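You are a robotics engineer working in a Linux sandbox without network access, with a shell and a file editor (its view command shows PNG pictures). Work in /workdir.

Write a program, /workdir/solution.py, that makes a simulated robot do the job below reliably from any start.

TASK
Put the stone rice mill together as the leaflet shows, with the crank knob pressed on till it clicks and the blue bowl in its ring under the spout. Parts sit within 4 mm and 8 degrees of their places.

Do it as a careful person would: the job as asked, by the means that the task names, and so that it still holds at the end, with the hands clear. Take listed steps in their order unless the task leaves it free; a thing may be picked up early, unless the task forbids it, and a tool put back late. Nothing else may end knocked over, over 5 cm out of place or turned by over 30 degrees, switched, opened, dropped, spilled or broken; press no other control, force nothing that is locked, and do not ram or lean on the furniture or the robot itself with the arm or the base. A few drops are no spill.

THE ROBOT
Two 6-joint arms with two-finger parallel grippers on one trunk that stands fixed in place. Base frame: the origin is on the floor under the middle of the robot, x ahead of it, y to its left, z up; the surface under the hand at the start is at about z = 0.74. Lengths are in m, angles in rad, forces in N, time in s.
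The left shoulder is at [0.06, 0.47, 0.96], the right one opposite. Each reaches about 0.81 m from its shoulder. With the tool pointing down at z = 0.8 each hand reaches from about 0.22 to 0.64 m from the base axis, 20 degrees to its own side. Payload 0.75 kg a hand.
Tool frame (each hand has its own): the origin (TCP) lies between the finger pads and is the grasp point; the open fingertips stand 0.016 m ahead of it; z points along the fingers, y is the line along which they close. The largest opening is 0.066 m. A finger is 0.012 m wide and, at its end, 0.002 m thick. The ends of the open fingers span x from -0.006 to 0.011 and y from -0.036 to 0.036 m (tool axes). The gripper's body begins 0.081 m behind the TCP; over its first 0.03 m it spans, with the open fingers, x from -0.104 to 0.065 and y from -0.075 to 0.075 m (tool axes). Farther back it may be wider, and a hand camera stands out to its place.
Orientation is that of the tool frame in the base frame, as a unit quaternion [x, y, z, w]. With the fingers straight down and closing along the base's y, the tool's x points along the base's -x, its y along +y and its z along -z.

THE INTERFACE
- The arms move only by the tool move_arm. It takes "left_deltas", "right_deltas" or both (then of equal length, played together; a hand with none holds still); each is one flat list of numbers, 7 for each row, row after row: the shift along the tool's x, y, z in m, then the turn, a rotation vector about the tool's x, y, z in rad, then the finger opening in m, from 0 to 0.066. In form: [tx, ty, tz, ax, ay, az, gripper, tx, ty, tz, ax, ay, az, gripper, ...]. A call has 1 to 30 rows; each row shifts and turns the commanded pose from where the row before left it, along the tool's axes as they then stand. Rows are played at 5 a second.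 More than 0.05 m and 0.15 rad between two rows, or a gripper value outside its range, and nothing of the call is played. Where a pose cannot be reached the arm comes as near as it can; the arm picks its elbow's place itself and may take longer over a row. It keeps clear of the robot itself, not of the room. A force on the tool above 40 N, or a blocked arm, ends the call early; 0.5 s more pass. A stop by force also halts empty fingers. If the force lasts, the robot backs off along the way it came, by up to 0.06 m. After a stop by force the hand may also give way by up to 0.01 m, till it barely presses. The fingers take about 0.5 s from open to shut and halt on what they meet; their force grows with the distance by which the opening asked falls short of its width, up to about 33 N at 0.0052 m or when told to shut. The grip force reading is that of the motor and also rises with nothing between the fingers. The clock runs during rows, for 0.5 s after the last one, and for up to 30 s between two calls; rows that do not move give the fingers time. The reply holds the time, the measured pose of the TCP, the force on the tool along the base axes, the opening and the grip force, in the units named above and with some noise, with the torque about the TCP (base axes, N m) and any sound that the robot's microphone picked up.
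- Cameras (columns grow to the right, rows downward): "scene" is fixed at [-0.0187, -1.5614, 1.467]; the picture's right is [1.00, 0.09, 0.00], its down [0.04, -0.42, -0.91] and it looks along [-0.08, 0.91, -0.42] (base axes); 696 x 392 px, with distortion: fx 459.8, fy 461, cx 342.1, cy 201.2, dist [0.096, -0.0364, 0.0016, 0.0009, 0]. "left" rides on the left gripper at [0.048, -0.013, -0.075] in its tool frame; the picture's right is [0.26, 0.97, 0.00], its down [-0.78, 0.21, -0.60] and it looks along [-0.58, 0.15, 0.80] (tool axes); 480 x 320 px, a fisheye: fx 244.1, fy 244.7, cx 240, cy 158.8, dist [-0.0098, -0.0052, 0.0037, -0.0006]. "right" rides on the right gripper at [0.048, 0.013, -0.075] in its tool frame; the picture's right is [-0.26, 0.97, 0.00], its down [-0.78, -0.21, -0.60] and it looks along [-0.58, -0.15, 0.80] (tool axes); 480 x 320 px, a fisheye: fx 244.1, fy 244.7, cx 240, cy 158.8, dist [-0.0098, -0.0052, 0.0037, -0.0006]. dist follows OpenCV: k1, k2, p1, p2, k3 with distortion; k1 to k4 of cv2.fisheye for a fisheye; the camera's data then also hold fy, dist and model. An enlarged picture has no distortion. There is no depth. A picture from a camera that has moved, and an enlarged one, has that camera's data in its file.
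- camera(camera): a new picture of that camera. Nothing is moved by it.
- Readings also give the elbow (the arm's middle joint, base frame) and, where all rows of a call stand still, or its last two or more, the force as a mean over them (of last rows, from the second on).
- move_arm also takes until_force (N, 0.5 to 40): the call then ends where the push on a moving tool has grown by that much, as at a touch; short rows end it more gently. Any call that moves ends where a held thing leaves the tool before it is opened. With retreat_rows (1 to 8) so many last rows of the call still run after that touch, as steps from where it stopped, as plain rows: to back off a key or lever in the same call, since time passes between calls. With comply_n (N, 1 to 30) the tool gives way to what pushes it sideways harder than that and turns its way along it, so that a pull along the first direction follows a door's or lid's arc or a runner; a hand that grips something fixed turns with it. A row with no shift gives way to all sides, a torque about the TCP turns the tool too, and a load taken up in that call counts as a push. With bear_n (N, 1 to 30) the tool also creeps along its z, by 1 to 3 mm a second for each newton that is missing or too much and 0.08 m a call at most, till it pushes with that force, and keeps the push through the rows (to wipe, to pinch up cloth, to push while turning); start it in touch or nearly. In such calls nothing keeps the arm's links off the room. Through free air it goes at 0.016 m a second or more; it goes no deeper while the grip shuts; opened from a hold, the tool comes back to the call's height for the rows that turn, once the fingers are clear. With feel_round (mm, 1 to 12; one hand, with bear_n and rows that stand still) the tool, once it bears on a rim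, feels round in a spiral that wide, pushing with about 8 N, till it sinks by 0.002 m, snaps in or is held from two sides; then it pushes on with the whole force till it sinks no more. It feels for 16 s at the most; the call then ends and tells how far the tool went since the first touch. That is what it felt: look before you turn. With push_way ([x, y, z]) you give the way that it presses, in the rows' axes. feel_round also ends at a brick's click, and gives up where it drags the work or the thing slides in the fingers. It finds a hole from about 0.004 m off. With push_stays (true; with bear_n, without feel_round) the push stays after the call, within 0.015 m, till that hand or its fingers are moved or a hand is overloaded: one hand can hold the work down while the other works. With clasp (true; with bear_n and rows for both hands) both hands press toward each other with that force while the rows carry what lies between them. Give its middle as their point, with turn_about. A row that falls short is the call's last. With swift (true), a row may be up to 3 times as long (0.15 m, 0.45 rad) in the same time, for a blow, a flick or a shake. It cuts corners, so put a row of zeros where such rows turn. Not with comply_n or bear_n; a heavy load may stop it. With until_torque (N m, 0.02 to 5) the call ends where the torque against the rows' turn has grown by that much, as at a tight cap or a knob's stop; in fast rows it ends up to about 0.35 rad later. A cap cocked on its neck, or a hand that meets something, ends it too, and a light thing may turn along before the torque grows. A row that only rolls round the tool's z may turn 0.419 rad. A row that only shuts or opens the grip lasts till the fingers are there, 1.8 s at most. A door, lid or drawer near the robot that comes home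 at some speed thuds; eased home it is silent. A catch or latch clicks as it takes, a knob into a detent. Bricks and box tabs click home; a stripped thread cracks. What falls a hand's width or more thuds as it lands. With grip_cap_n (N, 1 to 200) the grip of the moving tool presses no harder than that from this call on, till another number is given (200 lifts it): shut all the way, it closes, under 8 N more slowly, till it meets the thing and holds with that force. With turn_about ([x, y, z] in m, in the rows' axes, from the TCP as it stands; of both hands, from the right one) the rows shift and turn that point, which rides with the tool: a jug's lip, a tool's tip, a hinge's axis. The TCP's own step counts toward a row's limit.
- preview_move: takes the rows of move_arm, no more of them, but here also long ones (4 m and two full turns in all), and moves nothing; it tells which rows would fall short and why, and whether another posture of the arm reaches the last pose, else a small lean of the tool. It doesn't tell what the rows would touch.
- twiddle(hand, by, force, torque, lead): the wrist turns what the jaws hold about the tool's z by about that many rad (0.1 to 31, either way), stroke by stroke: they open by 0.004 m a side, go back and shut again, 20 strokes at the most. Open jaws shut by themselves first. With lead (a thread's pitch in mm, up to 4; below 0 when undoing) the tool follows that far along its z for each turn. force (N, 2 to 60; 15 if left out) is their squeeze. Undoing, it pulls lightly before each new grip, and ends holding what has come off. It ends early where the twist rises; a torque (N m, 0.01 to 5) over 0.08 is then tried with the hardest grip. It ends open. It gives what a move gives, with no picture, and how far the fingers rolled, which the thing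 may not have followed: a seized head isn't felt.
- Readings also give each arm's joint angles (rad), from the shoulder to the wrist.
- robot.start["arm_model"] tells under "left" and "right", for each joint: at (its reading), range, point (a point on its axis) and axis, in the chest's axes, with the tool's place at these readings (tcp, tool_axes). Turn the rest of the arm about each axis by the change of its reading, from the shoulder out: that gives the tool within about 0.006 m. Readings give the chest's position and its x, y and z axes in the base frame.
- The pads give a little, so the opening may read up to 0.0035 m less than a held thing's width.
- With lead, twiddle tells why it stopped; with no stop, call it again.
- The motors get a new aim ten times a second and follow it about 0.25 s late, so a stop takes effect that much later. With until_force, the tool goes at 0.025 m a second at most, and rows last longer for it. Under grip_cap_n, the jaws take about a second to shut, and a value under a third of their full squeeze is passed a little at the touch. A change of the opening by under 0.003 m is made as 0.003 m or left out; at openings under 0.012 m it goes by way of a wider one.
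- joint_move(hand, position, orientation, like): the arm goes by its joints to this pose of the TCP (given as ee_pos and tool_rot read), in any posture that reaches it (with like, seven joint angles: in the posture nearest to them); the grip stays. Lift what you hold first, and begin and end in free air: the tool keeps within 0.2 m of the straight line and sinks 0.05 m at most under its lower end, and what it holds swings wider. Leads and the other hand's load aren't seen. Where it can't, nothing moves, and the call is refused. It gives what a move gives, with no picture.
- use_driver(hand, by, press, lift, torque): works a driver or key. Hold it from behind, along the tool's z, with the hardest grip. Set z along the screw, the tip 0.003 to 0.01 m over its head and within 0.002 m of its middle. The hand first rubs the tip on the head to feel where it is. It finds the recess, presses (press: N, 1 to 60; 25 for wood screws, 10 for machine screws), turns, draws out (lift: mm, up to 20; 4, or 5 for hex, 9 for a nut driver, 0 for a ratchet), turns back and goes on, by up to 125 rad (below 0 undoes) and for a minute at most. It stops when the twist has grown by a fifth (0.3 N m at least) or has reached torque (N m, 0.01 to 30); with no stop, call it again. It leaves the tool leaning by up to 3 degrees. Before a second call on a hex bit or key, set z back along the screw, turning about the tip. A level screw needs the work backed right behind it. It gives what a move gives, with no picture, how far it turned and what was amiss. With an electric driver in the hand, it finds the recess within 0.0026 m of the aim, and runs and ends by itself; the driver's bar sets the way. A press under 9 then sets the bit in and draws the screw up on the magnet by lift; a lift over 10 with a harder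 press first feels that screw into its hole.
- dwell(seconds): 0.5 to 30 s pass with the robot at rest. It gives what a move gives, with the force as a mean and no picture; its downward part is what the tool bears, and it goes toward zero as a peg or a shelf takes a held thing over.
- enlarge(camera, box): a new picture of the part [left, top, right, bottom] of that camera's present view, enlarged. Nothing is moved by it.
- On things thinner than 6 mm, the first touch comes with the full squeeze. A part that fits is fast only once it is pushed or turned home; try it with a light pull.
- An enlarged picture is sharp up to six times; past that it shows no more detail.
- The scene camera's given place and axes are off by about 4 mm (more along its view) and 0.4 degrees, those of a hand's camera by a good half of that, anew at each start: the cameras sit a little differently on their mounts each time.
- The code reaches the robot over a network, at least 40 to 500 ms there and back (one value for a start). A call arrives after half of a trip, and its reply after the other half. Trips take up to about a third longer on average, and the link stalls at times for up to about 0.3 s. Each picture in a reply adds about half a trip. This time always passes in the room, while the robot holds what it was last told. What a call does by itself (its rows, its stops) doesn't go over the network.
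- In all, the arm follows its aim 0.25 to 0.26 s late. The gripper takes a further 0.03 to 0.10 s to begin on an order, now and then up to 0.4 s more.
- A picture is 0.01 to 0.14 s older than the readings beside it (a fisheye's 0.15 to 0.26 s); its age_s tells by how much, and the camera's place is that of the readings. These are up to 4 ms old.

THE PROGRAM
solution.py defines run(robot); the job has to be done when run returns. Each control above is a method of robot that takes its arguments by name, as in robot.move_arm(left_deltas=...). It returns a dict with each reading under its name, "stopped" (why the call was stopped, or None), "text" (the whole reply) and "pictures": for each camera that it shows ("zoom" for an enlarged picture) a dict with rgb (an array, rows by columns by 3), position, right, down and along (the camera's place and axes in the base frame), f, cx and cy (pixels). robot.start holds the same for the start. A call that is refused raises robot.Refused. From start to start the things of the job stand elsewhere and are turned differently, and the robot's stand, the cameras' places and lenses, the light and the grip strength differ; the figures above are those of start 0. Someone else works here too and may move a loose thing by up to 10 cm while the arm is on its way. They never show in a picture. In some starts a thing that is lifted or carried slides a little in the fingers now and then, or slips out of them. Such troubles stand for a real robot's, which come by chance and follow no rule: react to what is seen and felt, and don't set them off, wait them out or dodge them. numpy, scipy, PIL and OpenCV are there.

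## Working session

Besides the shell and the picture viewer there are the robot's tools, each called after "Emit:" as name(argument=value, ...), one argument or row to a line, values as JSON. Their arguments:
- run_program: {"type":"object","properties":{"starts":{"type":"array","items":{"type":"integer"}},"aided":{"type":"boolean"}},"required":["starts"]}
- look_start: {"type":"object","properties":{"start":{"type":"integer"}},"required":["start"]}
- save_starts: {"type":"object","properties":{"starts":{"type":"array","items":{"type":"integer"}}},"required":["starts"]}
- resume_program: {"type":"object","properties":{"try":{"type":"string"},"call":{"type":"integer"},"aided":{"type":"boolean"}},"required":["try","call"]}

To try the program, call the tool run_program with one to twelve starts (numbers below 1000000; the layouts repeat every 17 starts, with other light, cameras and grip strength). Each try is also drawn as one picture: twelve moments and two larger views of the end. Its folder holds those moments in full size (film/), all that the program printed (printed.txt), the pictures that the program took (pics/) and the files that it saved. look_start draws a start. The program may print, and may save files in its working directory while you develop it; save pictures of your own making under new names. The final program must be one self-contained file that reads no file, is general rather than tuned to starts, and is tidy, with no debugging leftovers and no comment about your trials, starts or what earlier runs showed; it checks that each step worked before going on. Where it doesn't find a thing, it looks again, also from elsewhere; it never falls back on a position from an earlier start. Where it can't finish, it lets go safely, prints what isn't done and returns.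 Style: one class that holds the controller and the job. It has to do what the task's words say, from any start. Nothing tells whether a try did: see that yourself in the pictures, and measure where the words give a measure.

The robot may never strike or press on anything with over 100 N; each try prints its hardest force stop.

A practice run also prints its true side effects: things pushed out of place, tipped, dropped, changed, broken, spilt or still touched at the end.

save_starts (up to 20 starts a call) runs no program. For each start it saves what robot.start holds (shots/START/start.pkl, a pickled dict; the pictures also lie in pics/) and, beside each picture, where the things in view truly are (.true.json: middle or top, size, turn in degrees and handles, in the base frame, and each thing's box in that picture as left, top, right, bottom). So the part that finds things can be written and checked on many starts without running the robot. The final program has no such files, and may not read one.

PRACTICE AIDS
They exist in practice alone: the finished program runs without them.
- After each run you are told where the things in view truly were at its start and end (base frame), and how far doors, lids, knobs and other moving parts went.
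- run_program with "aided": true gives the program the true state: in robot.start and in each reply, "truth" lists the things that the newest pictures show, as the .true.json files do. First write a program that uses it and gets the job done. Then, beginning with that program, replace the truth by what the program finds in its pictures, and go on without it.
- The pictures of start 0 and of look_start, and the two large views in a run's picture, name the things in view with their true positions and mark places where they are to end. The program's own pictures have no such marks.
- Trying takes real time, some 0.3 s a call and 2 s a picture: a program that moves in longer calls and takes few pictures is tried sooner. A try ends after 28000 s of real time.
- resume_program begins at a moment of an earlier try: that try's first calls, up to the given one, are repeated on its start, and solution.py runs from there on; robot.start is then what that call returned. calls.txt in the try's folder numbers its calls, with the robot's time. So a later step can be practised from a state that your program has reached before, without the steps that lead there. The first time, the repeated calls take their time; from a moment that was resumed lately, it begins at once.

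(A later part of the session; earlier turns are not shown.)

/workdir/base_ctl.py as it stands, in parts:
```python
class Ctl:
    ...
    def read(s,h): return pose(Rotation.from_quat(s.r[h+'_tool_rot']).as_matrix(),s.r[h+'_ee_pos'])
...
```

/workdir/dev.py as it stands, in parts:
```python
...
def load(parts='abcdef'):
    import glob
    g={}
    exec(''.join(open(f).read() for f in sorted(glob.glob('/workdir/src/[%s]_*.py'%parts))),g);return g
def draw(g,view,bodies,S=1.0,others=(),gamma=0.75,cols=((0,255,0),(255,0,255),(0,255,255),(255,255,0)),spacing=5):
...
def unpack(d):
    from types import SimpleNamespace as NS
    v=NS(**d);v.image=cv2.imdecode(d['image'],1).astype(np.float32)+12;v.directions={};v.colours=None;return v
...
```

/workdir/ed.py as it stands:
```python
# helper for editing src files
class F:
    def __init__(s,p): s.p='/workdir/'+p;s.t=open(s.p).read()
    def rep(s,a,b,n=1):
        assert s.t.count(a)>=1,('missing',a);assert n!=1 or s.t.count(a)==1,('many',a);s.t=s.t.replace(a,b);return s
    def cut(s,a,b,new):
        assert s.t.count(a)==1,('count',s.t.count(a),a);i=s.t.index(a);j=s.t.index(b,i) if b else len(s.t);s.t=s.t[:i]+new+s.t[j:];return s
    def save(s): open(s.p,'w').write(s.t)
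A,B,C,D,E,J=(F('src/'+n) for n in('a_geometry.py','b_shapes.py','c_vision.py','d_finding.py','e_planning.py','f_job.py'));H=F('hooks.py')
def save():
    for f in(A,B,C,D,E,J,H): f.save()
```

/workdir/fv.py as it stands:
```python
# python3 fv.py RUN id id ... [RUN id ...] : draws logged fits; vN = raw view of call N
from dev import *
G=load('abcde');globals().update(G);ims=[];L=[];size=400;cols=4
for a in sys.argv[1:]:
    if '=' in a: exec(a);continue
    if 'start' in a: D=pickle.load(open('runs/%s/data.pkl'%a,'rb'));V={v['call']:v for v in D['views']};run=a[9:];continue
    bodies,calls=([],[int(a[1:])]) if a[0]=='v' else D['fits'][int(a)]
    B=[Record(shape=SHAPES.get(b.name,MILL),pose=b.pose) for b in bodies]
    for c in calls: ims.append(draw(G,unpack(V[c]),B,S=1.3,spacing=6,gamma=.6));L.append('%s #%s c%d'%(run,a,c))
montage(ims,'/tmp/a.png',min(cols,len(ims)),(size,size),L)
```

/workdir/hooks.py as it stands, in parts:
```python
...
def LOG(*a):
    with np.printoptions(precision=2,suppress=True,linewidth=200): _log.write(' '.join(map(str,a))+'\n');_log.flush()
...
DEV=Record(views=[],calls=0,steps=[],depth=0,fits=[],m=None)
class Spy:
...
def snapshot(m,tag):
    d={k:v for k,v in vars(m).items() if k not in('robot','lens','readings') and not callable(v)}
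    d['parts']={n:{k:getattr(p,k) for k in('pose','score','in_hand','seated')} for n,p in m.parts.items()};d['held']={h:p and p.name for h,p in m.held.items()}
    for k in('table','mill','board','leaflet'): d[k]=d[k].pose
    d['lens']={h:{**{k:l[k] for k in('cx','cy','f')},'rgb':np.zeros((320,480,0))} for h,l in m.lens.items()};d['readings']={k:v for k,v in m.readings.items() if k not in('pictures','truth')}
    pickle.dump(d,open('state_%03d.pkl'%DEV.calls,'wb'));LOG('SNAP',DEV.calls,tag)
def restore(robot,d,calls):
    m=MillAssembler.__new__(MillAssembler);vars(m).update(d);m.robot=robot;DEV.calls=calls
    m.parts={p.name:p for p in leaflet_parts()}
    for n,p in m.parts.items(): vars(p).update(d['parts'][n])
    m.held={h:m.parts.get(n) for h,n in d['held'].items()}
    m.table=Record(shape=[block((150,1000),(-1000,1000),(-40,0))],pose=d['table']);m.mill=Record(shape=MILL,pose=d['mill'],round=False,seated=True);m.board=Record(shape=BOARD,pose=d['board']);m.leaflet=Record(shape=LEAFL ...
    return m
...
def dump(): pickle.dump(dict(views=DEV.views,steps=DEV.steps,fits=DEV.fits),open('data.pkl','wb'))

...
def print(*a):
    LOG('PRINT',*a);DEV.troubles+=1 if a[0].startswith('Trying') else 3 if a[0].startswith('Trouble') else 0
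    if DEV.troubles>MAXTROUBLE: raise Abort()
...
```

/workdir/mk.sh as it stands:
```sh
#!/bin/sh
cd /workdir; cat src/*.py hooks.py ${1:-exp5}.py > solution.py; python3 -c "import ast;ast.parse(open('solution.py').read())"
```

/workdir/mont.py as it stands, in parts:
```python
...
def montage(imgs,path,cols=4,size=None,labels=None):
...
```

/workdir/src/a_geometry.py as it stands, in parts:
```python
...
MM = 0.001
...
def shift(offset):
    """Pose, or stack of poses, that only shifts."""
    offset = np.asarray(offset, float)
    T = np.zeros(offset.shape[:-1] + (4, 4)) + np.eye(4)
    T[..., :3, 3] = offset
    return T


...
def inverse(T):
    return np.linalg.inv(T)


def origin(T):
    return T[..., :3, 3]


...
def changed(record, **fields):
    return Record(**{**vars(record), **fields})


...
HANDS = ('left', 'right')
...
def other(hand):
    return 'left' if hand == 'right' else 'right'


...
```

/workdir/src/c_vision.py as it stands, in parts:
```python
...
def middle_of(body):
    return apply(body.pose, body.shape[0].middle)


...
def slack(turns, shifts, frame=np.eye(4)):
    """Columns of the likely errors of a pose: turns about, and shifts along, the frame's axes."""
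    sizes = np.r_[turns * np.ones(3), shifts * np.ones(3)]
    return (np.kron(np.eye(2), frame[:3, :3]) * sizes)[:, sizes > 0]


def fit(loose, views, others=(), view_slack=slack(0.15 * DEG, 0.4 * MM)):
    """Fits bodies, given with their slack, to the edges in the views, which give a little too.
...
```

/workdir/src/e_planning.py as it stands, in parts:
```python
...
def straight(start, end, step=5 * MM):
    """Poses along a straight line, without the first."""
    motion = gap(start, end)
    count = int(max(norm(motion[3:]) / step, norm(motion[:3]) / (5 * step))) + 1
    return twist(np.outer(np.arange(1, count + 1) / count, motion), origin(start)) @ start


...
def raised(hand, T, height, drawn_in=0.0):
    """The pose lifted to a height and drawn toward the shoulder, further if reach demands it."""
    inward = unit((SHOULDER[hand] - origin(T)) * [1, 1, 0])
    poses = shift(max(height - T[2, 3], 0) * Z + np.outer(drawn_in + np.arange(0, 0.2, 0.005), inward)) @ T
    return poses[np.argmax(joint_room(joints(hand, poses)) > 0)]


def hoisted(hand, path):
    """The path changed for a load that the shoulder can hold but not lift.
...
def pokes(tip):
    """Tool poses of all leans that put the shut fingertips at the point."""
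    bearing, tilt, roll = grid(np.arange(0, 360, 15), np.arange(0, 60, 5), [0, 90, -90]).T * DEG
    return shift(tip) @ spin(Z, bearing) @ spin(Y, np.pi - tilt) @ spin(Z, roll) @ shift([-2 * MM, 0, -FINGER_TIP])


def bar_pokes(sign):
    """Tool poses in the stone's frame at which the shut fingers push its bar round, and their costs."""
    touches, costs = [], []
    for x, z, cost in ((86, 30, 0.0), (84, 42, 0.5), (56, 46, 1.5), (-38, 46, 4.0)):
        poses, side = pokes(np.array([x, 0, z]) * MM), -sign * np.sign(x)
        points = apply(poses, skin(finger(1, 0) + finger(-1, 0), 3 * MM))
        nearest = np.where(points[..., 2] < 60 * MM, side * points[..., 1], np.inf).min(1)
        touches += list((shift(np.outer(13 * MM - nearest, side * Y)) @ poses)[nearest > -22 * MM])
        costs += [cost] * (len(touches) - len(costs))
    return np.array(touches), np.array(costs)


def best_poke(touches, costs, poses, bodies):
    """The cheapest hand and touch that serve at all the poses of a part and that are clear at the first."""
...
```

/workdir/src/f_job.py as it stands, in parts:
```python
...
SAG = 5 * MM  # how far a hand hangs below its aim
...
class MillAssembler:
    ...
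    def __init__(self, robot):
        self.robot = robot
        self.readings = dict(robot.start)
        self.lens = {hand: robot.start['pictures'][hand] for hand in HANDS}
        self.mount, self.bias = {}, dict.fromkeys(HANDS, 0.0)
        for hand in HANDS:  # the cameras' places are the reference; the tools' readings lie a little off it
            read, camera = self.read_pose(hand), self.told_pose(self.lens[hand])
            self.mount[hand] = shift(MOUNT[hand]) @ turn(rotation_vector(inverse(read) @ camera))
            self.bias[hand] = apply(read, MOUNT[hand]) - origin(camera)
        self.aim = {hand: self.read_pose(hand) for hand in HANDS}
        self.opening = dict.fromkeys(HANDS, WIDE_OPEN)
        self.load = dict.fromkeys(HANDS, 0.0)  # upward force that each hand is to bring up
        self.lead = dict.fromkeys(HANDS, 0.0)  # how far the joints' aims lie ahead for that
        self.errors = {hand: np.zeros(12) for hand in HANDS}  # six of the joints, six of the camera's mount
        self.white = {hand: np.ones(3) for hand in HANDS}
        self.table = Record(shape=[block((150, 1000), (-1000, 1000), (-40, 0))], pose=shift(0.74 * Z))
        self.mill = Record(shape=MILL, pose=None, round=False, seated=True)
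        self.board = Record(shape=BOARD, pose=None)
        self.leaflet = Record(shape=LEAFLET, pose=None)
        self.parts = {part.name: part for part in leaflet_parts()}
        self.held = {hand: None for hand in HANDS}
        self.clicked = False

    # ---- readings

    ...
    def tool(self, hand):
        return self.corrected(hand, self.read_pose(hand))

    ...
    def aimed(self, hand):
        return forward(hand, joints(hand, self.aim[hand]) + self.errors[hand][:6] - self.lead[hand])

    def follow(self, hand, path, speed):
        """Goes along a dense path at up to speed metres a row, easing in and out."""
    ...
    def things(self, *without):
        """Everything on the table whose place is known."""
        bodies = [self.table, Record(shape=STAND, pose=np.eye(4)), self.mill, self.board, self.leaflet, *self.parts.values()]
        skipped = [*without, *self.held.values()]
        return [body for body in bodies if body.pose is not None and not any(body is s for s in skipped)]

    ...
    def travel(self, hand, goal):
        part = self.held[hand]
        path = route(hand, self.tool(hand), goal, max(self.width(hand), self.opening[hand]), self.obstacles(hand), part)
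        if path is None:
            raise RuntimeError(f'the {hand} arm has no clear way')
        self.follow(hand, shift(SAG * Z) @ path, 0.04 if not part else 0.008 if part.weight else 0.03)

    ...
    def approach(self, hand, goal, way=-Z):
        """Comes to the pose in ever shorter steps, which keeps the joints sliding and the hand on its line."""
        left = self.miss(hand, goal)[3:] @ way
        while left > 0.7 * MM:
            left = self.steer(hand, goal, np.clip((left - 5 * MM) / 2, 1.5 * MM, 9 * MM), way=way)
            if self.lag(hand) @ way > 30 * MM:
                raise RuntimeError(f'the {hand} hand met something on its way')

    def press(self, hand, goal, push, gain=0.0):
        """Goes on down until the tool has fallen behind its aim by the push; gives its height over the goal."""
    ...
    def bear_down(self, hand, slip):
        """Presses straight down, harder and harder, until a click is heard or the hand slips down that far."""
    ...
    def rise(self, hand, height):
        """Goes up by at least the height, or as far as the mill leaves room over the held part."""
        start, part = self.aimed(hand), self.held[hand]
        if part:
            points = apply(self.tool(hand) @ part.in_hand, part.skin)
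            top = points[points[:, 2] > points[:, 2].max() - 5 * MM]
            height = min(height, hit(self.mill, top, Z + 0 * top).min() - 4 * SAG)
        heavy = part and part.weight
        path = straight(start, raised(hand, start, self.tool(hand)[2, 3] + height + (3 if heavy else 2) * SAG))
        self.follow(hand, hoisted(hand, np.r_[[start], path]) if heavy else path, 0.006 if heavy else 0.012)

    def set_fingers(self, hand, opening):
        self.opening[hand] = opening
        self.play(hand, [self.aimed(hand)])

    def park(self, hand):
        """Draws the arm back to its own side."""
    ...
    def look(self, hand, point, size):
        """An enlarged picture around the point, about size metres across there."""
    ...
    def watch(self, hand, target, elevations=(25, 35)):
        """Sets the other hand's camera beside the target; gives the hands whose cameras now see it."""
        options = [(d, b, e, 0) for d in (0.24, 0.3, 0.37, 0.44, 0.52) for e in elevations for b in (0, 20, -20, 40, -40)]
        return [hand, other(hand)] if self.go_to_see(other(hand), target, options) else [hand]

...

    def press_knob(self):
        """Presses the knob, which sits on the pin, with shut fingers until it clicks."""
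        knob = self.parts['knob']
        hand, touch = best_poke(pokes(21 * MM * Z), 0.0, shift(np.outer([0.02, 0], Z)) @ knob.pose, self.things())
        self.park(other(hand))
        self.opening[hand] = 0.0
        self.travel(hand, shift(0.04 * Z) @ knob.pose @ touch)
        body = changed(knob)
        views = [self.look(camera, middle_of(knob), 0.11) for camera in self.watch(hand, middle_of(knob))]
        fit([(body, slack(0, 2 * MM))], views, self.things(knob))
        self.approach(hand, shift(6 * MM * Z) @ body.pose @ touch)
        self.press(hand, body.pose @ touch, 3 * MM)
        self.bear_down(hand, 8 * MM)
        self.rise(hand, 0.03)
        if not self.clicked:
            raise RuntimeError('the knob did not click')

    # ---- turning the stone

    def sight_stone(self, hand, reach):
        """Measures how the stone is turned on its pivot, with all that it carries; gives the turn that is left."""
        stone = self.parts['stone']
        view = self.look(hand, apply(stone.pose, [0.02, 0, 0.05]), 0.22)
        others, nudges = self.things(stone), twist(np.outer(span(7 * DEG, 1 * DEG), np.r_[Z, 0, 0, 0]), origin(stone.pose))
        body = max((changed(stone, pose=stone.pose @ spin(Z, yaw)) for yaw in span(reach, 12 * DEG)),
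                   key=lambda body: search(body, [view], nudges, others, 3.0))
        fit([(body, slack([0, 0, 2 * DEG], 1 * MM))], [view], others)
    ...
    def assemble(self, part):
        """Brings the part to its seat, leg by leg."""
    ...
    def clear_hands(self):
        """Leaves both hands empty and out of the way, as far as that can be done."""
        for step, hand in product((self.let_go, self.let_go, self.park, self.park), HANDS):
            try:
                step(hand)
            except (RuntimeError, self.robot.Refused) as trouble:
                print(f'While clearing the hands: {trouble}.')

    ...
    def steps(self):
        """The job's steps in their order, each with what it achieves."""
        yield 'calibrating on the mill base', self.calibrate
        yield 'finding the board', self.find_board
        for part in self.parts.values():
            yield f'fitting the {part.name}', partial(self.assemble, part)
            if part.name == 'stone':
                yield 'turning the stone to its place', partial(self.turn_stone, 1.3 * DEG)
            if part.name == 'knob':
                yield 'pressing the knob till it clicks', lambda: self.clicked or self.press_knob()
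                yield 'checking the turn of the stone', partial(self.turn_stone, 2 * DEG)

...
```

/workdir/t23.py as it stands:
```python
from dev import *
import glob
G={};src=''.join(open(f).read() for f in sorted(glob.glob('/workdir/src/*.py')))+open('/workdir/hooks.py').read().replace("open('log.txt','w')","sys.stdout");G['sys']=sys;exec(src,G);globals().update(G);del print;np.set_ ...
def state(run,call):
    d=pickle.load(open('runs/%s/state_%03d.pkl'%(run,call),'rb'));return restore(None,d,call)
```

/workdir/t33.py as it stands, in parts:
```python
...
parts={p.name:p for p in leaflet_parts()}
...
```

View /tmp/a.png

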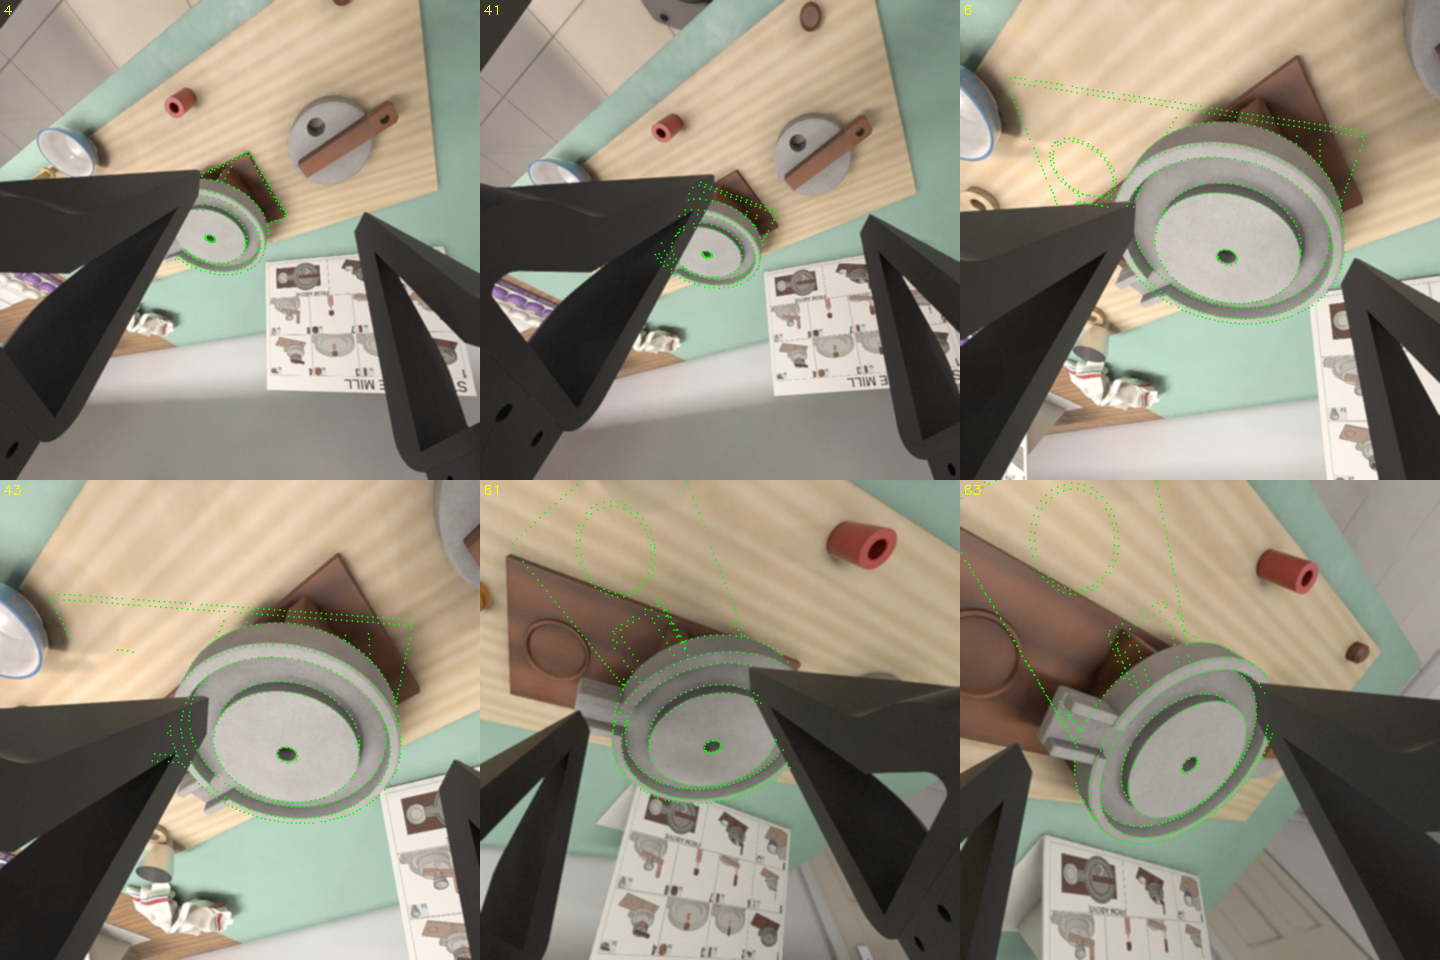

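```bash
cd /workdir; export OMP_NUM_THREADS=1; cat > t40.py <<'E'
from t23 import *
D=pickle.load(open('runs/035_start110/data.pkl','rb'));V={v['call']:v for v in D['views']}
ims=[];L=[]
for c in (4,41,6,43,61,63):
    v=unpack(V[c]);f=v.blockers[0];w=changed(v,blockers=[]);ims.append(draw(G,w,[f],S=1.3,spacing=2));L.append('%d'%c)
    print(c,origin(inverse(v.tool)@v.pose)*1e3,f.shape[0].middle*1e3,v.focal,v.centre)
montage(ims,'/tmp/a.png',3,(420,420),L)
E
python3 t40.py
```

```text
4 [ 47.7  -12.55 -75.  ] [  5.5   49.2  -18.75] [249.6 249.6] [283.1 248.6]
41 [ 40.807  -7.937 -78.444] [  5.5   49.2  -18.75] [235.5 235.5] [312.8 248.7]
6 [ 47.7  -12.55 -75.  ] [  5.5   49.2  -18.75] [332.1 332.1] [286.2 306.6]
43 [ 40.807  -7.937 -78.444] [  5.5   49.2  -18.75] [372.4 372.4] [332.6 334.2]
61 [ 47.7   12.55 -75.  ] [  5.5   49.2  -18.75] [270.9 270.9] [186.6 265.8]
63 [ 47.765  12.744 -75.407] [  5.5   49.2  -18.75] [379.2 379.2] [179.3 313.5]
```

View /tmp/a.png

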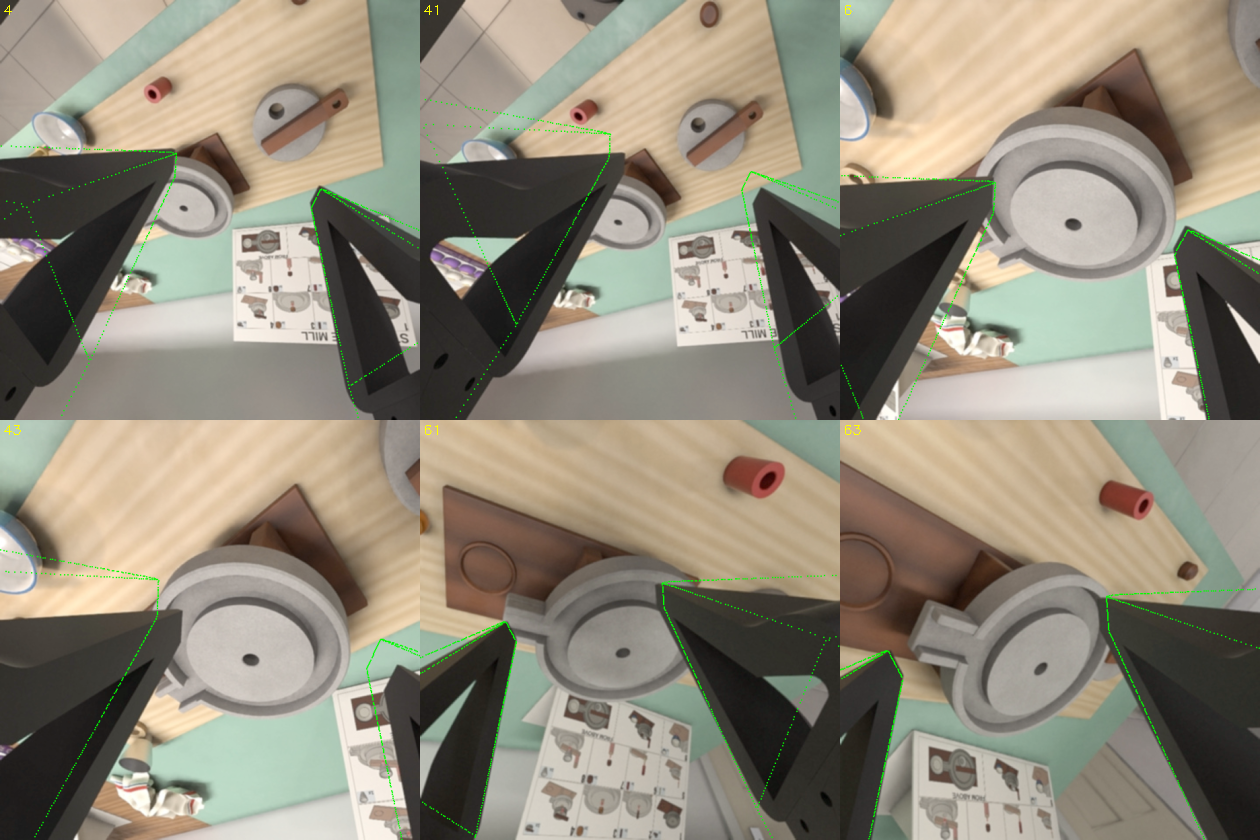

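```bash
cd /workdir; for s in 112 115; do echo == $s; sed -n '/PLAN knob/,$p' runs/035_start$s/log.txt | grep -v -E '^    (s[0-9]|rev|rose)|File|^    [a-z~^]' | cut -c1-165 | head -75; done
```

```text
== 112
PLAN knob left cost 3.3 30 seat t=670 cpu 1.1
  refresh#64 knob 1.00 [286.7 227.5 762.7] t0 y-165 cpu 0.3
  approached c473 [ 0.5 -0.6  0.1]
  fingers 474 0.0 -> 25.8  29N
 insert 475 30 [-0.78  0.54  1.05 -0.    1.02  0.  ]
  carried c476 [-0.3 -3.3  5. ] [-0.78  0.56  0.89  0.    1.19  0.  ]
  watch 2 0.24
  load#65 c480 knob 0.89 slid [ 0.2 -0.4 -0.7] [-1.1  0.3  0.7] tilt 2.1 | tgt 0.83/59 [ 1.9 -0.6 -0.6] rel [-2.9  4.3 31.2] cpu 0.2
  approached c484 [-0.1 -0.6  0.1]
  load#66 c487 knob 0.88 slid [-0.   0.1 -0.1] [-0.   0.1  0. ] tilt 0.6 | tgt 0.85/55 [ 1.9 -0.7 -0.5] rel [ 0.3  0.6 11.3] cpu 0.3
  approached c490 [-0.6 -0.2  0.6]
  pressed c496 to 0.3
  load#67 c499 knob 0.89 slid [ 0. -0. -0.] [ 0.2  0.1 -0.1] tilt 0.2 | tgt 0.71/12 [ 1.7 -0.9 -0.4] rel [ 1.2 -0.3 -6.8] cpu 0.2
  bear c500 -4 N z 1004.5 [493.7  42.7] [ 11.2 -10.2  11.1] False
  bear c501 -6 N z 1004.4 [493.   43.7] [-1.9  1.4  7.4] False
  bear c502 -8 N z 1004.4 [492.9  43.8] [ 6.  -5.9 14.7] False
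  bear c503 -10 N z 1004.1 [492.9  44. ] [ 0.9 -1.3 15.8] False
  bear c504 -12 N z 996.5 [491.4  45.3] [-4.7  4.7 11.4] False
  fingers 506 51.0 -> 51.7  0N
  confirm#68 knob 0.87/173 0.79 [ 0.9 -0.2 -0.4] True
  poke left [ 0.  0. 21.] [ 0.5   0.   -0.87]
  watch 2 0.24
  approached c519 [-0.3  0.3  1.9]
  pressed c522 to 2.7
  bear c523 -4 N z 1025.7 [488.8  45.3] [ 5.7 -5.1  5.4] False
  bear c524 -6 N z 1024.6 [488.2  46.3] [ 9.2 -8.8 13.4] False
  bear c525 -8 N z 1024.3 [487.7  46.7] [ 4.3 -4.4 12.3] False
  bear c526 -10 N z 1024.2 [487.7  46.8] [ 1.2 -1.9 14.9] False
  bear c527 -12 N z 1023.8 [487.4  47.2] [-2.1  2.9 16.4] False
  bear c528 -14 N z 1023.8 [486.4  47.8] [-3.5  3.4 19.3] False
  bear c529 -16 N z 1023.7 [486.6  47.3] [-0.6  1.4 24.3] False
  bear c530 -18 N z 1023.5 [486.4  47.5] [-6.6  6.7 24.1] False
  bear c531 -20 N z 1023.3 [486.4  47.7] [-6.7  5.8 27.5] False
  STOP stopped in row 2 (left hand): the force on the tool passed its limit at 40 N (the readings are from after the stop); the commanded pose is now the measured on
  RAISE play the left arm was stopped: stopped in row 2 (left hand): the force on the tool passed its limit at 40 N (the readings are from after the stop); the comma
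PRINT While pressing: the left arm was stopped: stopped in row 2 (left hand): the force on the tool passed its limit at 40 N (the readings are from after the stop); 
PRINT Trouble: the knob did not click.
  fingers 537 66.0 -> 66.1  0N
  poke left [ 0.  0. 21.] [ 0.5   0.   -0.87]
  watch 2 0.24
  approached c546 [-0.8  1.4  1.6]
  pressed c549 to 2.7
  bear c550 -4 N z 1025.9 [490.6  45.1] [ 0.6 -2.2  4.5] False
  bear c551 -6 N z 1025.3 [489.9  45.9] [-3.7  2.4  5.2] False
  bear c552 -8 N z 1024.5 [489.4  46.7] [-4.3  2.2  8.7] False
  bear c553 -10 N z 1024.3 [489.4  46.6] [-0.1 -1.8 14.8] False
  bear c554 -12 N z 1024.1 [489.6  47. ] [-1.9  3.1 16. ] False
  bear c555 -14 N z 1023.9 [488.7  47.2] [-4.5  3.3 18.8] False
  bear c556 -16 N z 1023.8 [488.8  47.2] [-6.9  6.4 20.5] False
  bear c557 -18 N z 1023.7 [488.7  47.5] [-12.2  11.8  22.8] False
  bear c558 -20 N z 1023.6 [489.2  47. ] [-4.4  3.9 28.9] False
  bear c559 -22 N z 1023.5 [489.5  47.5] [ 0.9 -1.2 36.3] False
  bear c560 -24 N z 1023.1 [490.   48.4] [-4.4  4.2 37.3] False
PRINT Trouble: the knob did not click.
  fingers 565 66.0 -> 66.1  0N
  poke left [ 0.  0. 21.] [ 0.5   0.   -0.87]
  watch 2 0.24
  approached c575 [0.3 0.5 0.3]
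  pressed c579 to 2.7
  bear c580 -4 N z 1024.7 [489.5  44.5] [ 6.5 -7.1 12. ] False
  bear c581 -6 N z 1024.3 [488.8  45.3] [-6.2  6.2  5.9] False
  bear c582 -8 N z 1024.1 [488.8  45.4] [ 5.5 -4.7 17.2] False
  bear c583 -10 N z 1024.0 [488.7  45.5] [-5.6  6.3 13.9] False
  bear c584 -12 N z 1023.9 [488.6  45.5] [-3.8  3.8 19.3] False
  bear c585 -14 N z 1023.5 [487.7  46.5] [-10.   10.4  17.2] False
  bear c586 -16 N z 1023.6 [488.1  46. ] [ 1.7 -2.5 29.7] False
  bear c587 -18 N z 1023.4 [487.8  46.2] [-10.5  10.5  24.9] False
  bear c588 -20 N z 1023.2 [487.9  46.1] [-4.7  6.  31.8] False
  bear c589 -22 N z 1023.1 [487.4  47.9] [-15.   16.3  29.6] False
  STOP stopped in row 2 (left hand): the force on the tool passed its limit at 40 N (the readings are from after the stop); the commanded pose is now the measured on
  RAISE play the left arm was stopped: stopped in row 2 (left hand): the force on the tool passed its limit at 40 N (the readings are from after the stop); the comma
PRINT While pressing: the left arm was stopped: stopped in row 2 (left hand): the force on the tool passed its limit at 40 N (the readings are from after the stop); 
PRINT Trouble: the knob did not click.
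solution.py", line 1655, in press_knob
RuntimeError: the knob did not click
== 115
PLAN knob left cost 3.1 25 seat t=640 cpu 1.1
  refresh#71 knob 1.00 [338.4 377.7 763.8] t0 y-135 cpu 0.3
  approached c541 [ 2.1  0.1 -0. ]
  fingers 542 0.0 -> 25.9  33N
 insert 543 25 [-0.6   0.55  1.01  0.04  1.15 -0.09]
  carried c544 [-0.4  1.6  4.3] [-0.6   0.59  0.8   0.03  1.33 -0.08]
  watch 2 0.24
  load#72 c548 knob 0.89 slid [-0.2  0.1 -1.3] [ 0.  -0.2 -0. ] tilt 0.9 | tgt 0.85/66 [ 1.2  0.4 -0.7] rel [-0.8 -1.1 32.8] cpu 0.2
  approached c550 [-0.1 -0.   2.2]
  load#73 c553 knob 0.86 slid [0.1 0.2 0.1] [-0.2  0.1  0.1] tilt 1.7 | tgt 0.83/61 [ 1.   0.4 -0.5] rel [ 0.1  0.6 11.2] cpu 0.2
  approached c560 [ 0.4 -0.7  0.2]
  pressed c566 to 0.1
  load#74 c569 knob 0.87 slid [-0.   0.1  0. ] [ 0.2  0.1 -0.1] tilt 0.4 | tgt 0.86/18 [ 0.8  0.2 -0.5] rel [-0.4  1.  -7. ] cpu 0.2
  bear c570 -4 N z 1005.7 [552.  140.7] [ 3.5 -2.   6.5] False
  bear c571 -6 N z 1005.7 [551.4 141.3] [-5.4  3.7  5.9] False
  bear c572 -8 N z 1005.6 [551.4 141.2] [ 7.  -5.1 15. ] False
  bear c573 -10 N z 1005.6 [551.4 141.3] [ 8.2 -6.6 19.4] False
  bear c574 -12 N z 1004.1 [551.1 141.5] [ 5.3 -3.4 19.2] False
  bear c575 -14 N z 995.0 [550.3 142.1] [ 9.7 -6.  18.7] False
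  fingers 577 51.0 -> 51.5  0N
  confirm#75 knob 0.87/144 0.81 [ 1.3 -0.5 -0.7] True
  poke left [ 0.  0. 21.] [ 0.5   0.   -0.87]
  watch 2 0.24
  approached c590 [0.6 0.2 0.2]
  pressed c597 to -1.6
  bear c598 -4 N z 1024.2 [545.3 143.6] [ 5.4 -3.4  7.5] False
  bear c599 -6 N z 1019.0 [543.6 144.4] [-2.9  2.4  4.5] False
  bear c600 -8 N z 1018.4 [542.6 144.8] [-8.5  5.5  4.6] False
  bear c601 -10 N z 1018.4 [542.9 144.6] [-0.6  0.  14.2] False
  bear c602 -12 N z 1017.9 [542.4 144.9] [ 3.2 -2.7 19.4] False
  bear c603 -14 N z 1013.9 [542.6 145.9] [-6.8  5.4 15.9] False
PRINT Trouble: the knob did not click.
  TEXT heard: thud
  fingers 609 66.0 -> 65.6  0N
  poke left [ 0.  0. 21.] [ 0.5   0.   -0.87]
  watch 2 0.24
  approached c618 [-0.3  1.3 -0.5]
  pressed c626 to -8.4
  bear c627 -4 N z 1012.6 [546.  144.7] [ 7.8 -5.9  3.5] False
  bear c628 -6 N z 1009.1 [545.1 145.5] [ 5.8 -3.1  5.3] False
  bear c629 -8 N z 1008.9 [544.2 146.2] [-0.7 -0.2  4.9] False
  bear c630 -10 N z 1007.8 [542.8 147. ] [-6.8  4.7  5.9] False
PRINT Trouble: the knob did not click.
  fingers 636 66.0 -> 65.9  0N
  poke left [ 0.  0. 21.] [ 0.5   0.   -0.87]
  watch 2 0.24
  approached c651 [-0.6 -1.3  0.9]
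  pressed c657 to -6.3
  bear c658 -4 N z 1014.9 [543.9 144.1] [ 4.2 -3.8  3.1] False
  bear c659 -6 N z 1012.4 [543. 145.] [ 0.8 -1.1  4.6] False
  bear c660 -8 N z 1004.7 [541.1 146.4] [-2.3  2.   1.5] False
PRINT Trouble: the knob did not click.
solution.py", line 1655, in press_knob
RuntimeError: the knob did not click

During handling of the above exception, another exception occurred:

Traceback (most recent call last):
<run_path>.Abort

SNAP 662 end
```

```bash
cd /workdir; export OMP_NUM_THREADS=1; for d in runs/03[345]_*; do if grep -q '  bear' $d/log.txt; then echo "$d $(sed -n '/PLAN knob/,$p' $d/log.txt | grep -E 'fingers.* 0.0 -> 2' | tail -1 | awk '{print $NF}') $(sed -n '/PLAN knob/,$p' $d/log.txt| grep ' insert' | head -1 | awk '{print "lean",$3}') :: $(grep -E '  bear|  poke' $d/log.txt | sed -E 's/ +bear c[0-9]+ (-[0-9]+) N z ([0-9.]+) \[[^]]*\] \[ *([^ ]+) +([^ ]+) +([^] ]+) *\] (.).*/\1:\2:\5\6/; s/ +poke.*/POKE/' | head -16| tr '\n' ' ')"; fi; done | sed -E 's/:(10|9)([0-9]{2}\.[0-9]):/:\2:/g; s/F / /g'; python3 - <<'E'
import pickle
for s in (112,115):
    D=pickle.load(open('/workdir/runs/035_start%d/data.pkl'%s,'rb'));print(s,[(v['call'],v['hand']) for v in D['views']][-14:])
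E
```

```text
runs/034_start1 27N lean 30 :: POKE -4:04.9:12.9 -6:04.9:11.3 -8:01.9:12.4T 
runs/034_start11 25N lean 45 :: -4:03.6:7.7 -6:03.5:9.5 -8:03.4:17.4 -10:02.3:18.6T 
runs/034_start14 33N lean 30 :: POKE -4:12.5:10.6 -6:12.3:7. -8:12.2:9.8 -10:11.9:16.2 -12:07.6:21.1T 
runs/034_start4 33N lean 5 :: -4:06.7:13.4 -6:06.8:6.4 -8:06.7:16. -10:05.6:18.4T 
runs/034_start5 30N lean 25 :: POKE -4:06.1:13. -6:05.9:7.2 -8:05.6:14.1 -10:04.8:18.4T 
runs/034_start7 33N lean 30 :: POKE -4:05.2:8.9 -6:05.0:7.7 -8:04.9:14.9 -10:04.8:17.9 -12:03.7:14.6T 
runs/035_start102 30N lean 25 :: POKE -4:05.6:3.4 -6:05.6:14.1 -8:05.5:11.3 -10:05.5:15.4 -12:04.7:16.4T 
runs/035_start104 23N lean 50 :: -4:06.3:6.5 -6:06.2:12.1 -8:06.1:13.9 -10:05.3:19.6T 
runs/035_start105 24N lean 35 :: POKE POKE POKE -4:05.6:3.6 -6:05.3:11.8 -8:05.4:8.6 -10:05.4:11.6 -12:04.1:16.7T 
runs/035_start108 33N lean 10 :: POKE -4:07.2:12. -6:07.2:7.5 -8:07.2:7.2 -10:07.1:18.7 -12:06.1:13.1T 
runs/035_start112 29N lean 30 :: POKE -4:04.5:11.1 -6:04.4:7.4 -8:04.4:14.7 -10:04.1:15.8 -12:96.5:11.4 POKE -4:25.7:5.4 -6:24.6:13.4 -8:24.3:12.3 -10:24.2:14.9 -12:23.8:16.4 -14:23.8:19.3 -16:23.7:24.3 -18:23.5:24.1 -20:23.3:27.5 
runs/035_start114 26N lean 40 :: POKE POKE POKE -4:04.1:3.5 -6:04.0:14.5 -8:04.0:16.3 -10:03.8:16.7 -12:02.5:18.6T 
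runs/035_start115 33N lean 25 :: POKE POKE -4:05.7:6.5 -6:05.7:5.9 -8:05.6:15. -10:05.6:19.4 -12:04.1:19.2 -14:95.0:18.7 POKE -4:24.2:7.5 -6:19.0:4.5 -8:18.4:4.6 -10:18.4:14.2 -12:17.9:19.4 -14:13.9:15.9 POKE 
runs/035_start117 28N lean 45^ :: POKE -4:89.6:23.8 -6:85.9:12.9 POKE -4:23.7:10.6 -6:23.6:13. -8:23.6:14.3 -10:23.4:17.7 -12:22.2:18.7T 
runs/035_start118 31N lean 30 :: POKE -4:05.4:7.6 -6:05.3:3.8 -8:04.9:10.4 -10:04.7:10.1 -12:03.8:17.5T 
112 [(479, 'left'), (480, 'right'), (486, 'left'), (487, 'right'), (498, 'left'), (499, 'right'), (508, 'left'), (509, 'right'), (514, 'left'), (515, 'right'), (542, 'left'), (543, 'right'), (570, 'left'), (571, 'right')]
115 [(547, 'left'), (548, 'right'), (552, 'left'), (553, 'right'), (568, 'left'), (569, 'right'), (579, 'left'), (580, 'right'), (585, 'left'), (586, 'right'), (614, 'left'), (615, 'right'), (641, 'left'), (642, 'right')]
```

```bash
cd /workdir; export OMP_NUM_THREADS=1; python3 fv.py size=380 cols=4 035_start112 v499 v509 v515 v571 035_start115 v569 v580 v586 v615 v585 v614 v641 v642; grep -i -E 'knob' runs/035_start112/printed.txt | head; sed -n '500,508p' runs/035_start112/calls.txt
```

```text
500 722.2 s move_arm
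501 723.5 s move_arm
502 724.6 s move_arm
503 725.8 s move_arm
504 727.0 s move_arm
505 728.2 s move_arm
506 729.4 s move_arm
507 731.2 s move_arm
508 731.4 s enlarge
```

View /tmp/a.png

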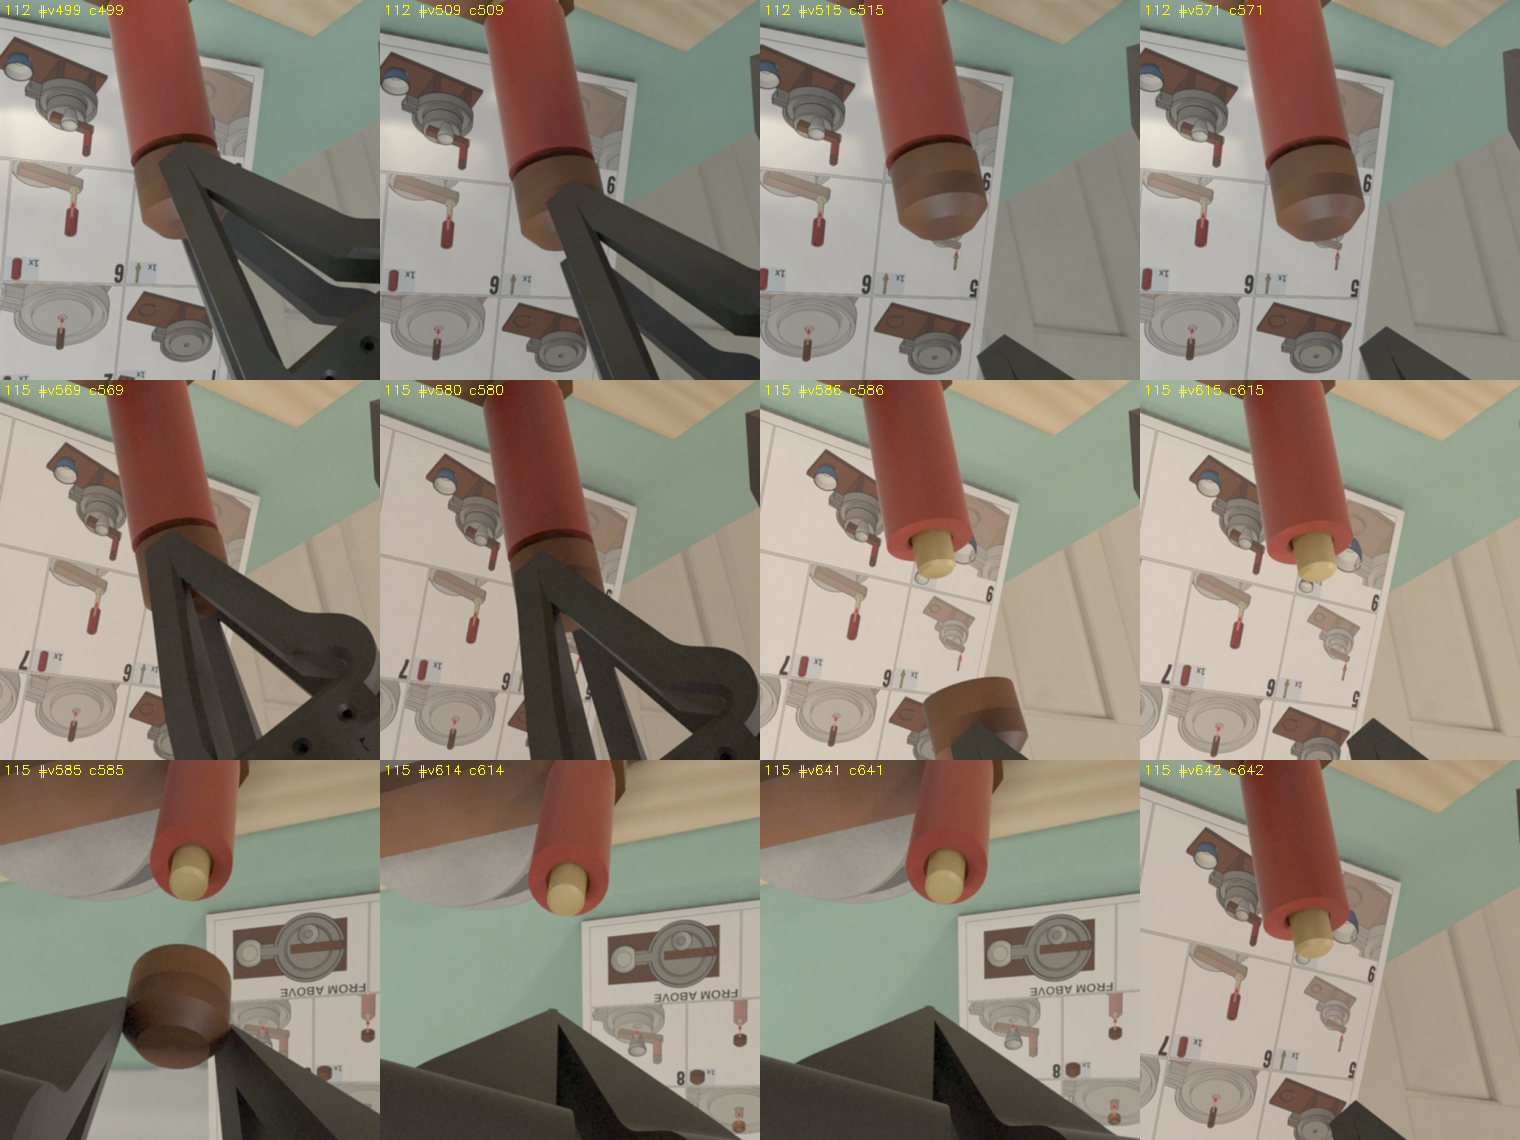

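```bash
cd /workdir; export OMP_NUM_THREADS=1; for d in runs/03[45]_*; do echo "$d $(grep -A1 -E 'fingers.*-> ' $d/log.txt | grep -B1 rose | grep -E 'rose|fingers' | sed -E 's/ +fingers [0-9]+ ([0-9.]+) .*/\1:/; s/ +rose (.*) of (.*)/\1\/\2 /' | tr -d '\n' | sed 's/0.0:/^/g')"; done; sed -n '/bear c575/,/poke/p' runs/035_start115/log.txt
```

```text
runs/034_start1 ^38/30 4^29/29 ^35/30 49.7:29/29 ^8/0 5^25/26 ^37/30 35.8:62/64 ^33/30 50.8:49/49 ^38/30 51.0:33/34 ^29/30 66.0:36/39 ^32/30 27.0:34/31 
runs/034_start11 ^37/30 4^35/28 ^38/30 4^29/26 ^33/30 49.7:28/27 ^6/0 5^34/33 ^8/0 5^30/31 ^36/30 35.8:67/69 ^29/30 50.8:48/49 ^38/30 51.0:26/33 ^28/30 66.0:41/40 ^33/30 27.0:34/31 
runs/034_start14 ^35/30 4^36/38 ^34/30 4^31/31 ^31/30 49.7:29/30 ^6/0 5^32/30 ^8/0 5^23/24 ^32/30 35.8:70/68 ^26/30 35.8:67/67 ^36/30 50.8:51/49 ^36/30 51.0:17/27 ^30/30 66.0:34/38 ^31/30 27.0:35/32 
runs/034_start4 ^35/30 4^42/38 ^31/30 4^35/34 ^35/30 49.7:32/28 ^29/30 49.7:28/27 ^5/0 5^32/31 ^35/30 35.8:71/68 ^30/30 35.8:71/67 ^35/30 50.8:51/49 ^35/30 51.0:32/33 ^29/30 66.0:60/62 ^38/30 66.0:40/38 ^31/30 27.0:32/31 
runs/034_start5 ^37/30 4^31/34 ^37/30 49.7:33/34 ^10/0 5^34/30 ^10/0 5^28/30 ^33/30 35.8:69/70 ^31/30 35.8:68/67 ^36/30 50.8:51/49 ^37/30 51.0:32/33 ^33/30 66.0:38/40 ^31/30 27.0:33/31 
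runs/034_start7 ^35/30 4^40/39 ^31/30 4^31/32 ^31/30 49.7:28/27 ^33/30 49.7:29/30 ^8/0 5^32/32 ^35/30 35.8:70/68 ^31/30 35.8:69/69 ^34/30 50.8:48/48 ^37/30 51.0:30/33 ^29/30 66.0:38/38 ^31/30 66.0:38/38 ^33/30 27.0:32/30 
runs/035_start102 ^37/30 4^30/29 ^35/30 49.7:29/29 ^10/0 5^30/31 ^37/30 35.8:67/68 ^35/30 50.8:48/47 ^37/30 51.0:31/33 ^34/30 66.0:35/39 ^33/30 27.0:33/30 
runs/035_start104 ^34/30 4^30/34 ^31/30 49.7:32/29 ^28/30 49.7:30/30 5^33/31 ^12/0 5^33/32 ^35/30 35.8:70/69 ^29/30 35.8:56/60 ^38/30 50.8:50/49 ^36/30 51.0:23/33 ^29/30 66.0:40/37 ^27/30 66.0:37/36 ^33/30 27.0:32/31 
runs/035_start105 ^34/30 4^29/32 ^36/30 49.7:26/28 ^8/0 5^33/30 ^11/0 5^28/30 ^34/30 35.8:72/70 ^30/30 35.8:69/69 ^36/30 50.8:47/49 ^38/30 51.0:26/34 ^31/30 66.0:27/38 ^32/30 27.0:34/33 
runs/035_start108 ^33/30 4^34/33 ^31/30 49.7:30/28 ^27/30 49.7:29/28 ^10/0 5^30/30 ^34/30 35.8:76/72 ^28/30 35.8:66/67 ^35/30 50.8:50/49 ^35/30 51.0:32/31 ^26/30 66.0:36/39 ^34/30 66.0:41/39 ^30/30 27.0:33/32 
runs/035_start110 
runs/035_start111 ^37/30 4^24/30 
runs/035_start112 ^34/30 4^31/32 ^32/30 49.7:29/28 ^9/0 5^30/30 ^36/30 35.8:68/69 ^35/30 50.8:48/49 ^37/30 51.0:21/34 
runs/035_start114 ^32/30 4^30/31 ^32/30 49.7:27/28 ^11/0 5^31/27 ^8/0 5^21/24 ^36/30 35.8:71/69 ^30/30 35.8:67/67 ^34/30 50.8:46/48 ^37/30 51.0:30/34 ^27/30 66.0:38/39 ^33/30 27.0:36/34 
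runs/035_start115 ^38/30 4^24/28 ^36/30 49.7:25/29 ^10/0 5^25/30 ^33/30 35.8:73/70 ^30/30 35.8:68/68 ^35/30 50.8:50/49 ^38/30 51.0:19/34 
runs/035_start117 ^35/30 4^32/28 ^32/30 4^37/33 45.7:44/30 ^31/30 49.7:32/28 ^10/0 5^31/27 ^34/30 35.8:76/71 ^36/30 50.8:53/49 ^39/30 51.0:35/30 ^34/30 51.0:43/37 ^34/30 51.0:50/47 ^28/30 66.0:42/39 ^35/30 27.0:36/32 
runs/035_start118 ^34/30 4^32/33 ^35/30 49.7:26/28 ^8/0 5^33/32 ^11/0 46.0:44/32 ^9/0 5^24/27 ^35/30 35.8:68/65 ^28/30 35.8:69/70 ^35/30 50.8:48/50 ^37/30 51.0:32/34 ^28/30 66.0:39/39 ^34/30 27.0:33/32 
  bear c575 -14 N z 995.0 [550.3 142.1] [ 9.7 -6.  18.7] False
  fingers 577 51.0 -> 51.5  0N
    rose 19 of 34
  confirm#75 knob 0.87/144 0.81 [ 1.3 -0.5 -0.7] True
  poke left [ 0.  0. 21.] [ 0.5   0.   -0.87]
```

```bash
cd /workdir; cat > e1.py <<'E'
from ed import *
E.rep('''def bar_pokes(sign):''','''def top_pokes(point):
    """Tool poses that put the lowest edge of the shut fingertips on the point."""
    poses = pokes(point)
    return poses @ shift(np.outer(np.clip(poses[:, 2, 0] / 0.1, -1, 1) * 5.5 * MM, X))


def bar_pokes(sign):''')
J.cut('''        heavy = part and part.weight
        path = straight(start, raised''','''    def set_fingers''','''        top = self.tool(hand)[2, 3] + height
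        if part and part.weight:
            path = straight(start, raised(hand, start, top + 3 * SAG))
            return self.follow(hand, hoisted(hand, np.r_[[start], path]), 0.006)
        self.follow(hand, straight(start, raised(hand, start, top + 2 * SAG)), 0.012)
        start, short = self.aimed(hand), top - self.tool(hand)[2, 3]
        if short > SAG:
            self.follow(hand, straight(start, raised(hand, start, start[2, 3] + short)), 0.012)

''')
J.rep('''            self.clicked = False
            self.bear_down(hand, 3 * MM)
''','''            self.clicked, pose = False, self.tool(hand) @ part.in_hand
            self.bear_down(hand, 3 * MM)
            part.in_hand = inverse(self.tool(hand)) @ pose  # the fingers may have slid down it
''')
J.cut('''    def press_knob(self):''','''    # ---- turning the stone''','''    def press_knob(self):
        """Presses the knob with shut fingertips, unless it has clicked already."""
        knob = self.parts['knob']
        self.assemble(knob)
        if self.clicked:
            return
        for hand in HANDS:
            self.park(hand)
        hand, touch = best_poke(top_pokes(21 * MM * Z), 0.0, shift(np.outer([0.02, 0], Z)) @ knob.pose, self.things())
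        self.opening[hand] = 0.0
        self.travel(hand, shift(0.04 * Z) @ knob.pose @ touch)
        body = changed(knob)
        views = [self.look(camera, middle_of(knob), 0.11) for camera in self.watch(hand, middle_of(knob))]
        for _ in range(2):
            fit([(body, slack(0, 2 * MM))], views, self.things(knob))
        if body.match < 0.45:
            knob.seated, knob.score = False, 0.0
            raise RuntimeError('the knob is no longer on the pin')
        self.approach(hand, shift(3 * MM * Z) @ body.pose @ touch)
        self.press(hand, body.pose @ touch, 3 * MM)
        self.bear_down(hand, 8 * MM)
        self.rise(hand, 0.03)
        if not self.clicked:
            raise RuntimeError('the knob did not click')

''')
J.rep("lambda: self.clicked or self.press_knob()","self.press_knob")
save()
E
python3 e1.py; cat > exp13.py <<'E'

def run(robot):
    path,calls=open('/workdir/resume.txt').read().split();d=pickle.load(open('/workdir/runs/%s/state_%03d.pkl'%(path,int(calls)),'rb'))
    m=restore(Spy(robot),d,int(calls));m.readings=dict(robot.start)
    op=m.play
    def play(h,poses,*a):
        op(h,poses,*a)
        if m.load[h]<0:
            m.look(other(h),middle_of(m.parts['knob']),.07)
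            LOG('   truth',[(t['name'][6:],t['centre'],t.get('tilt')) for t in getattr(DEV,'truth',[]) if 'crank' in t['name']])
    m.play=play
    try: m.clear_hands();m.press_knob()
    except Exception: LOG(traceback.format_exc()[-700:])
    dump();snapshot(m,'end')
E
./mk.sh exp13; echo "035_start112 592" > resume.txt; ls runs/035_start112/state_59*; tail -1 runs/035_start112/calls.txt
```

```text
runs/035_start112/state_592.pkl
592 849.9 s move_arm
```

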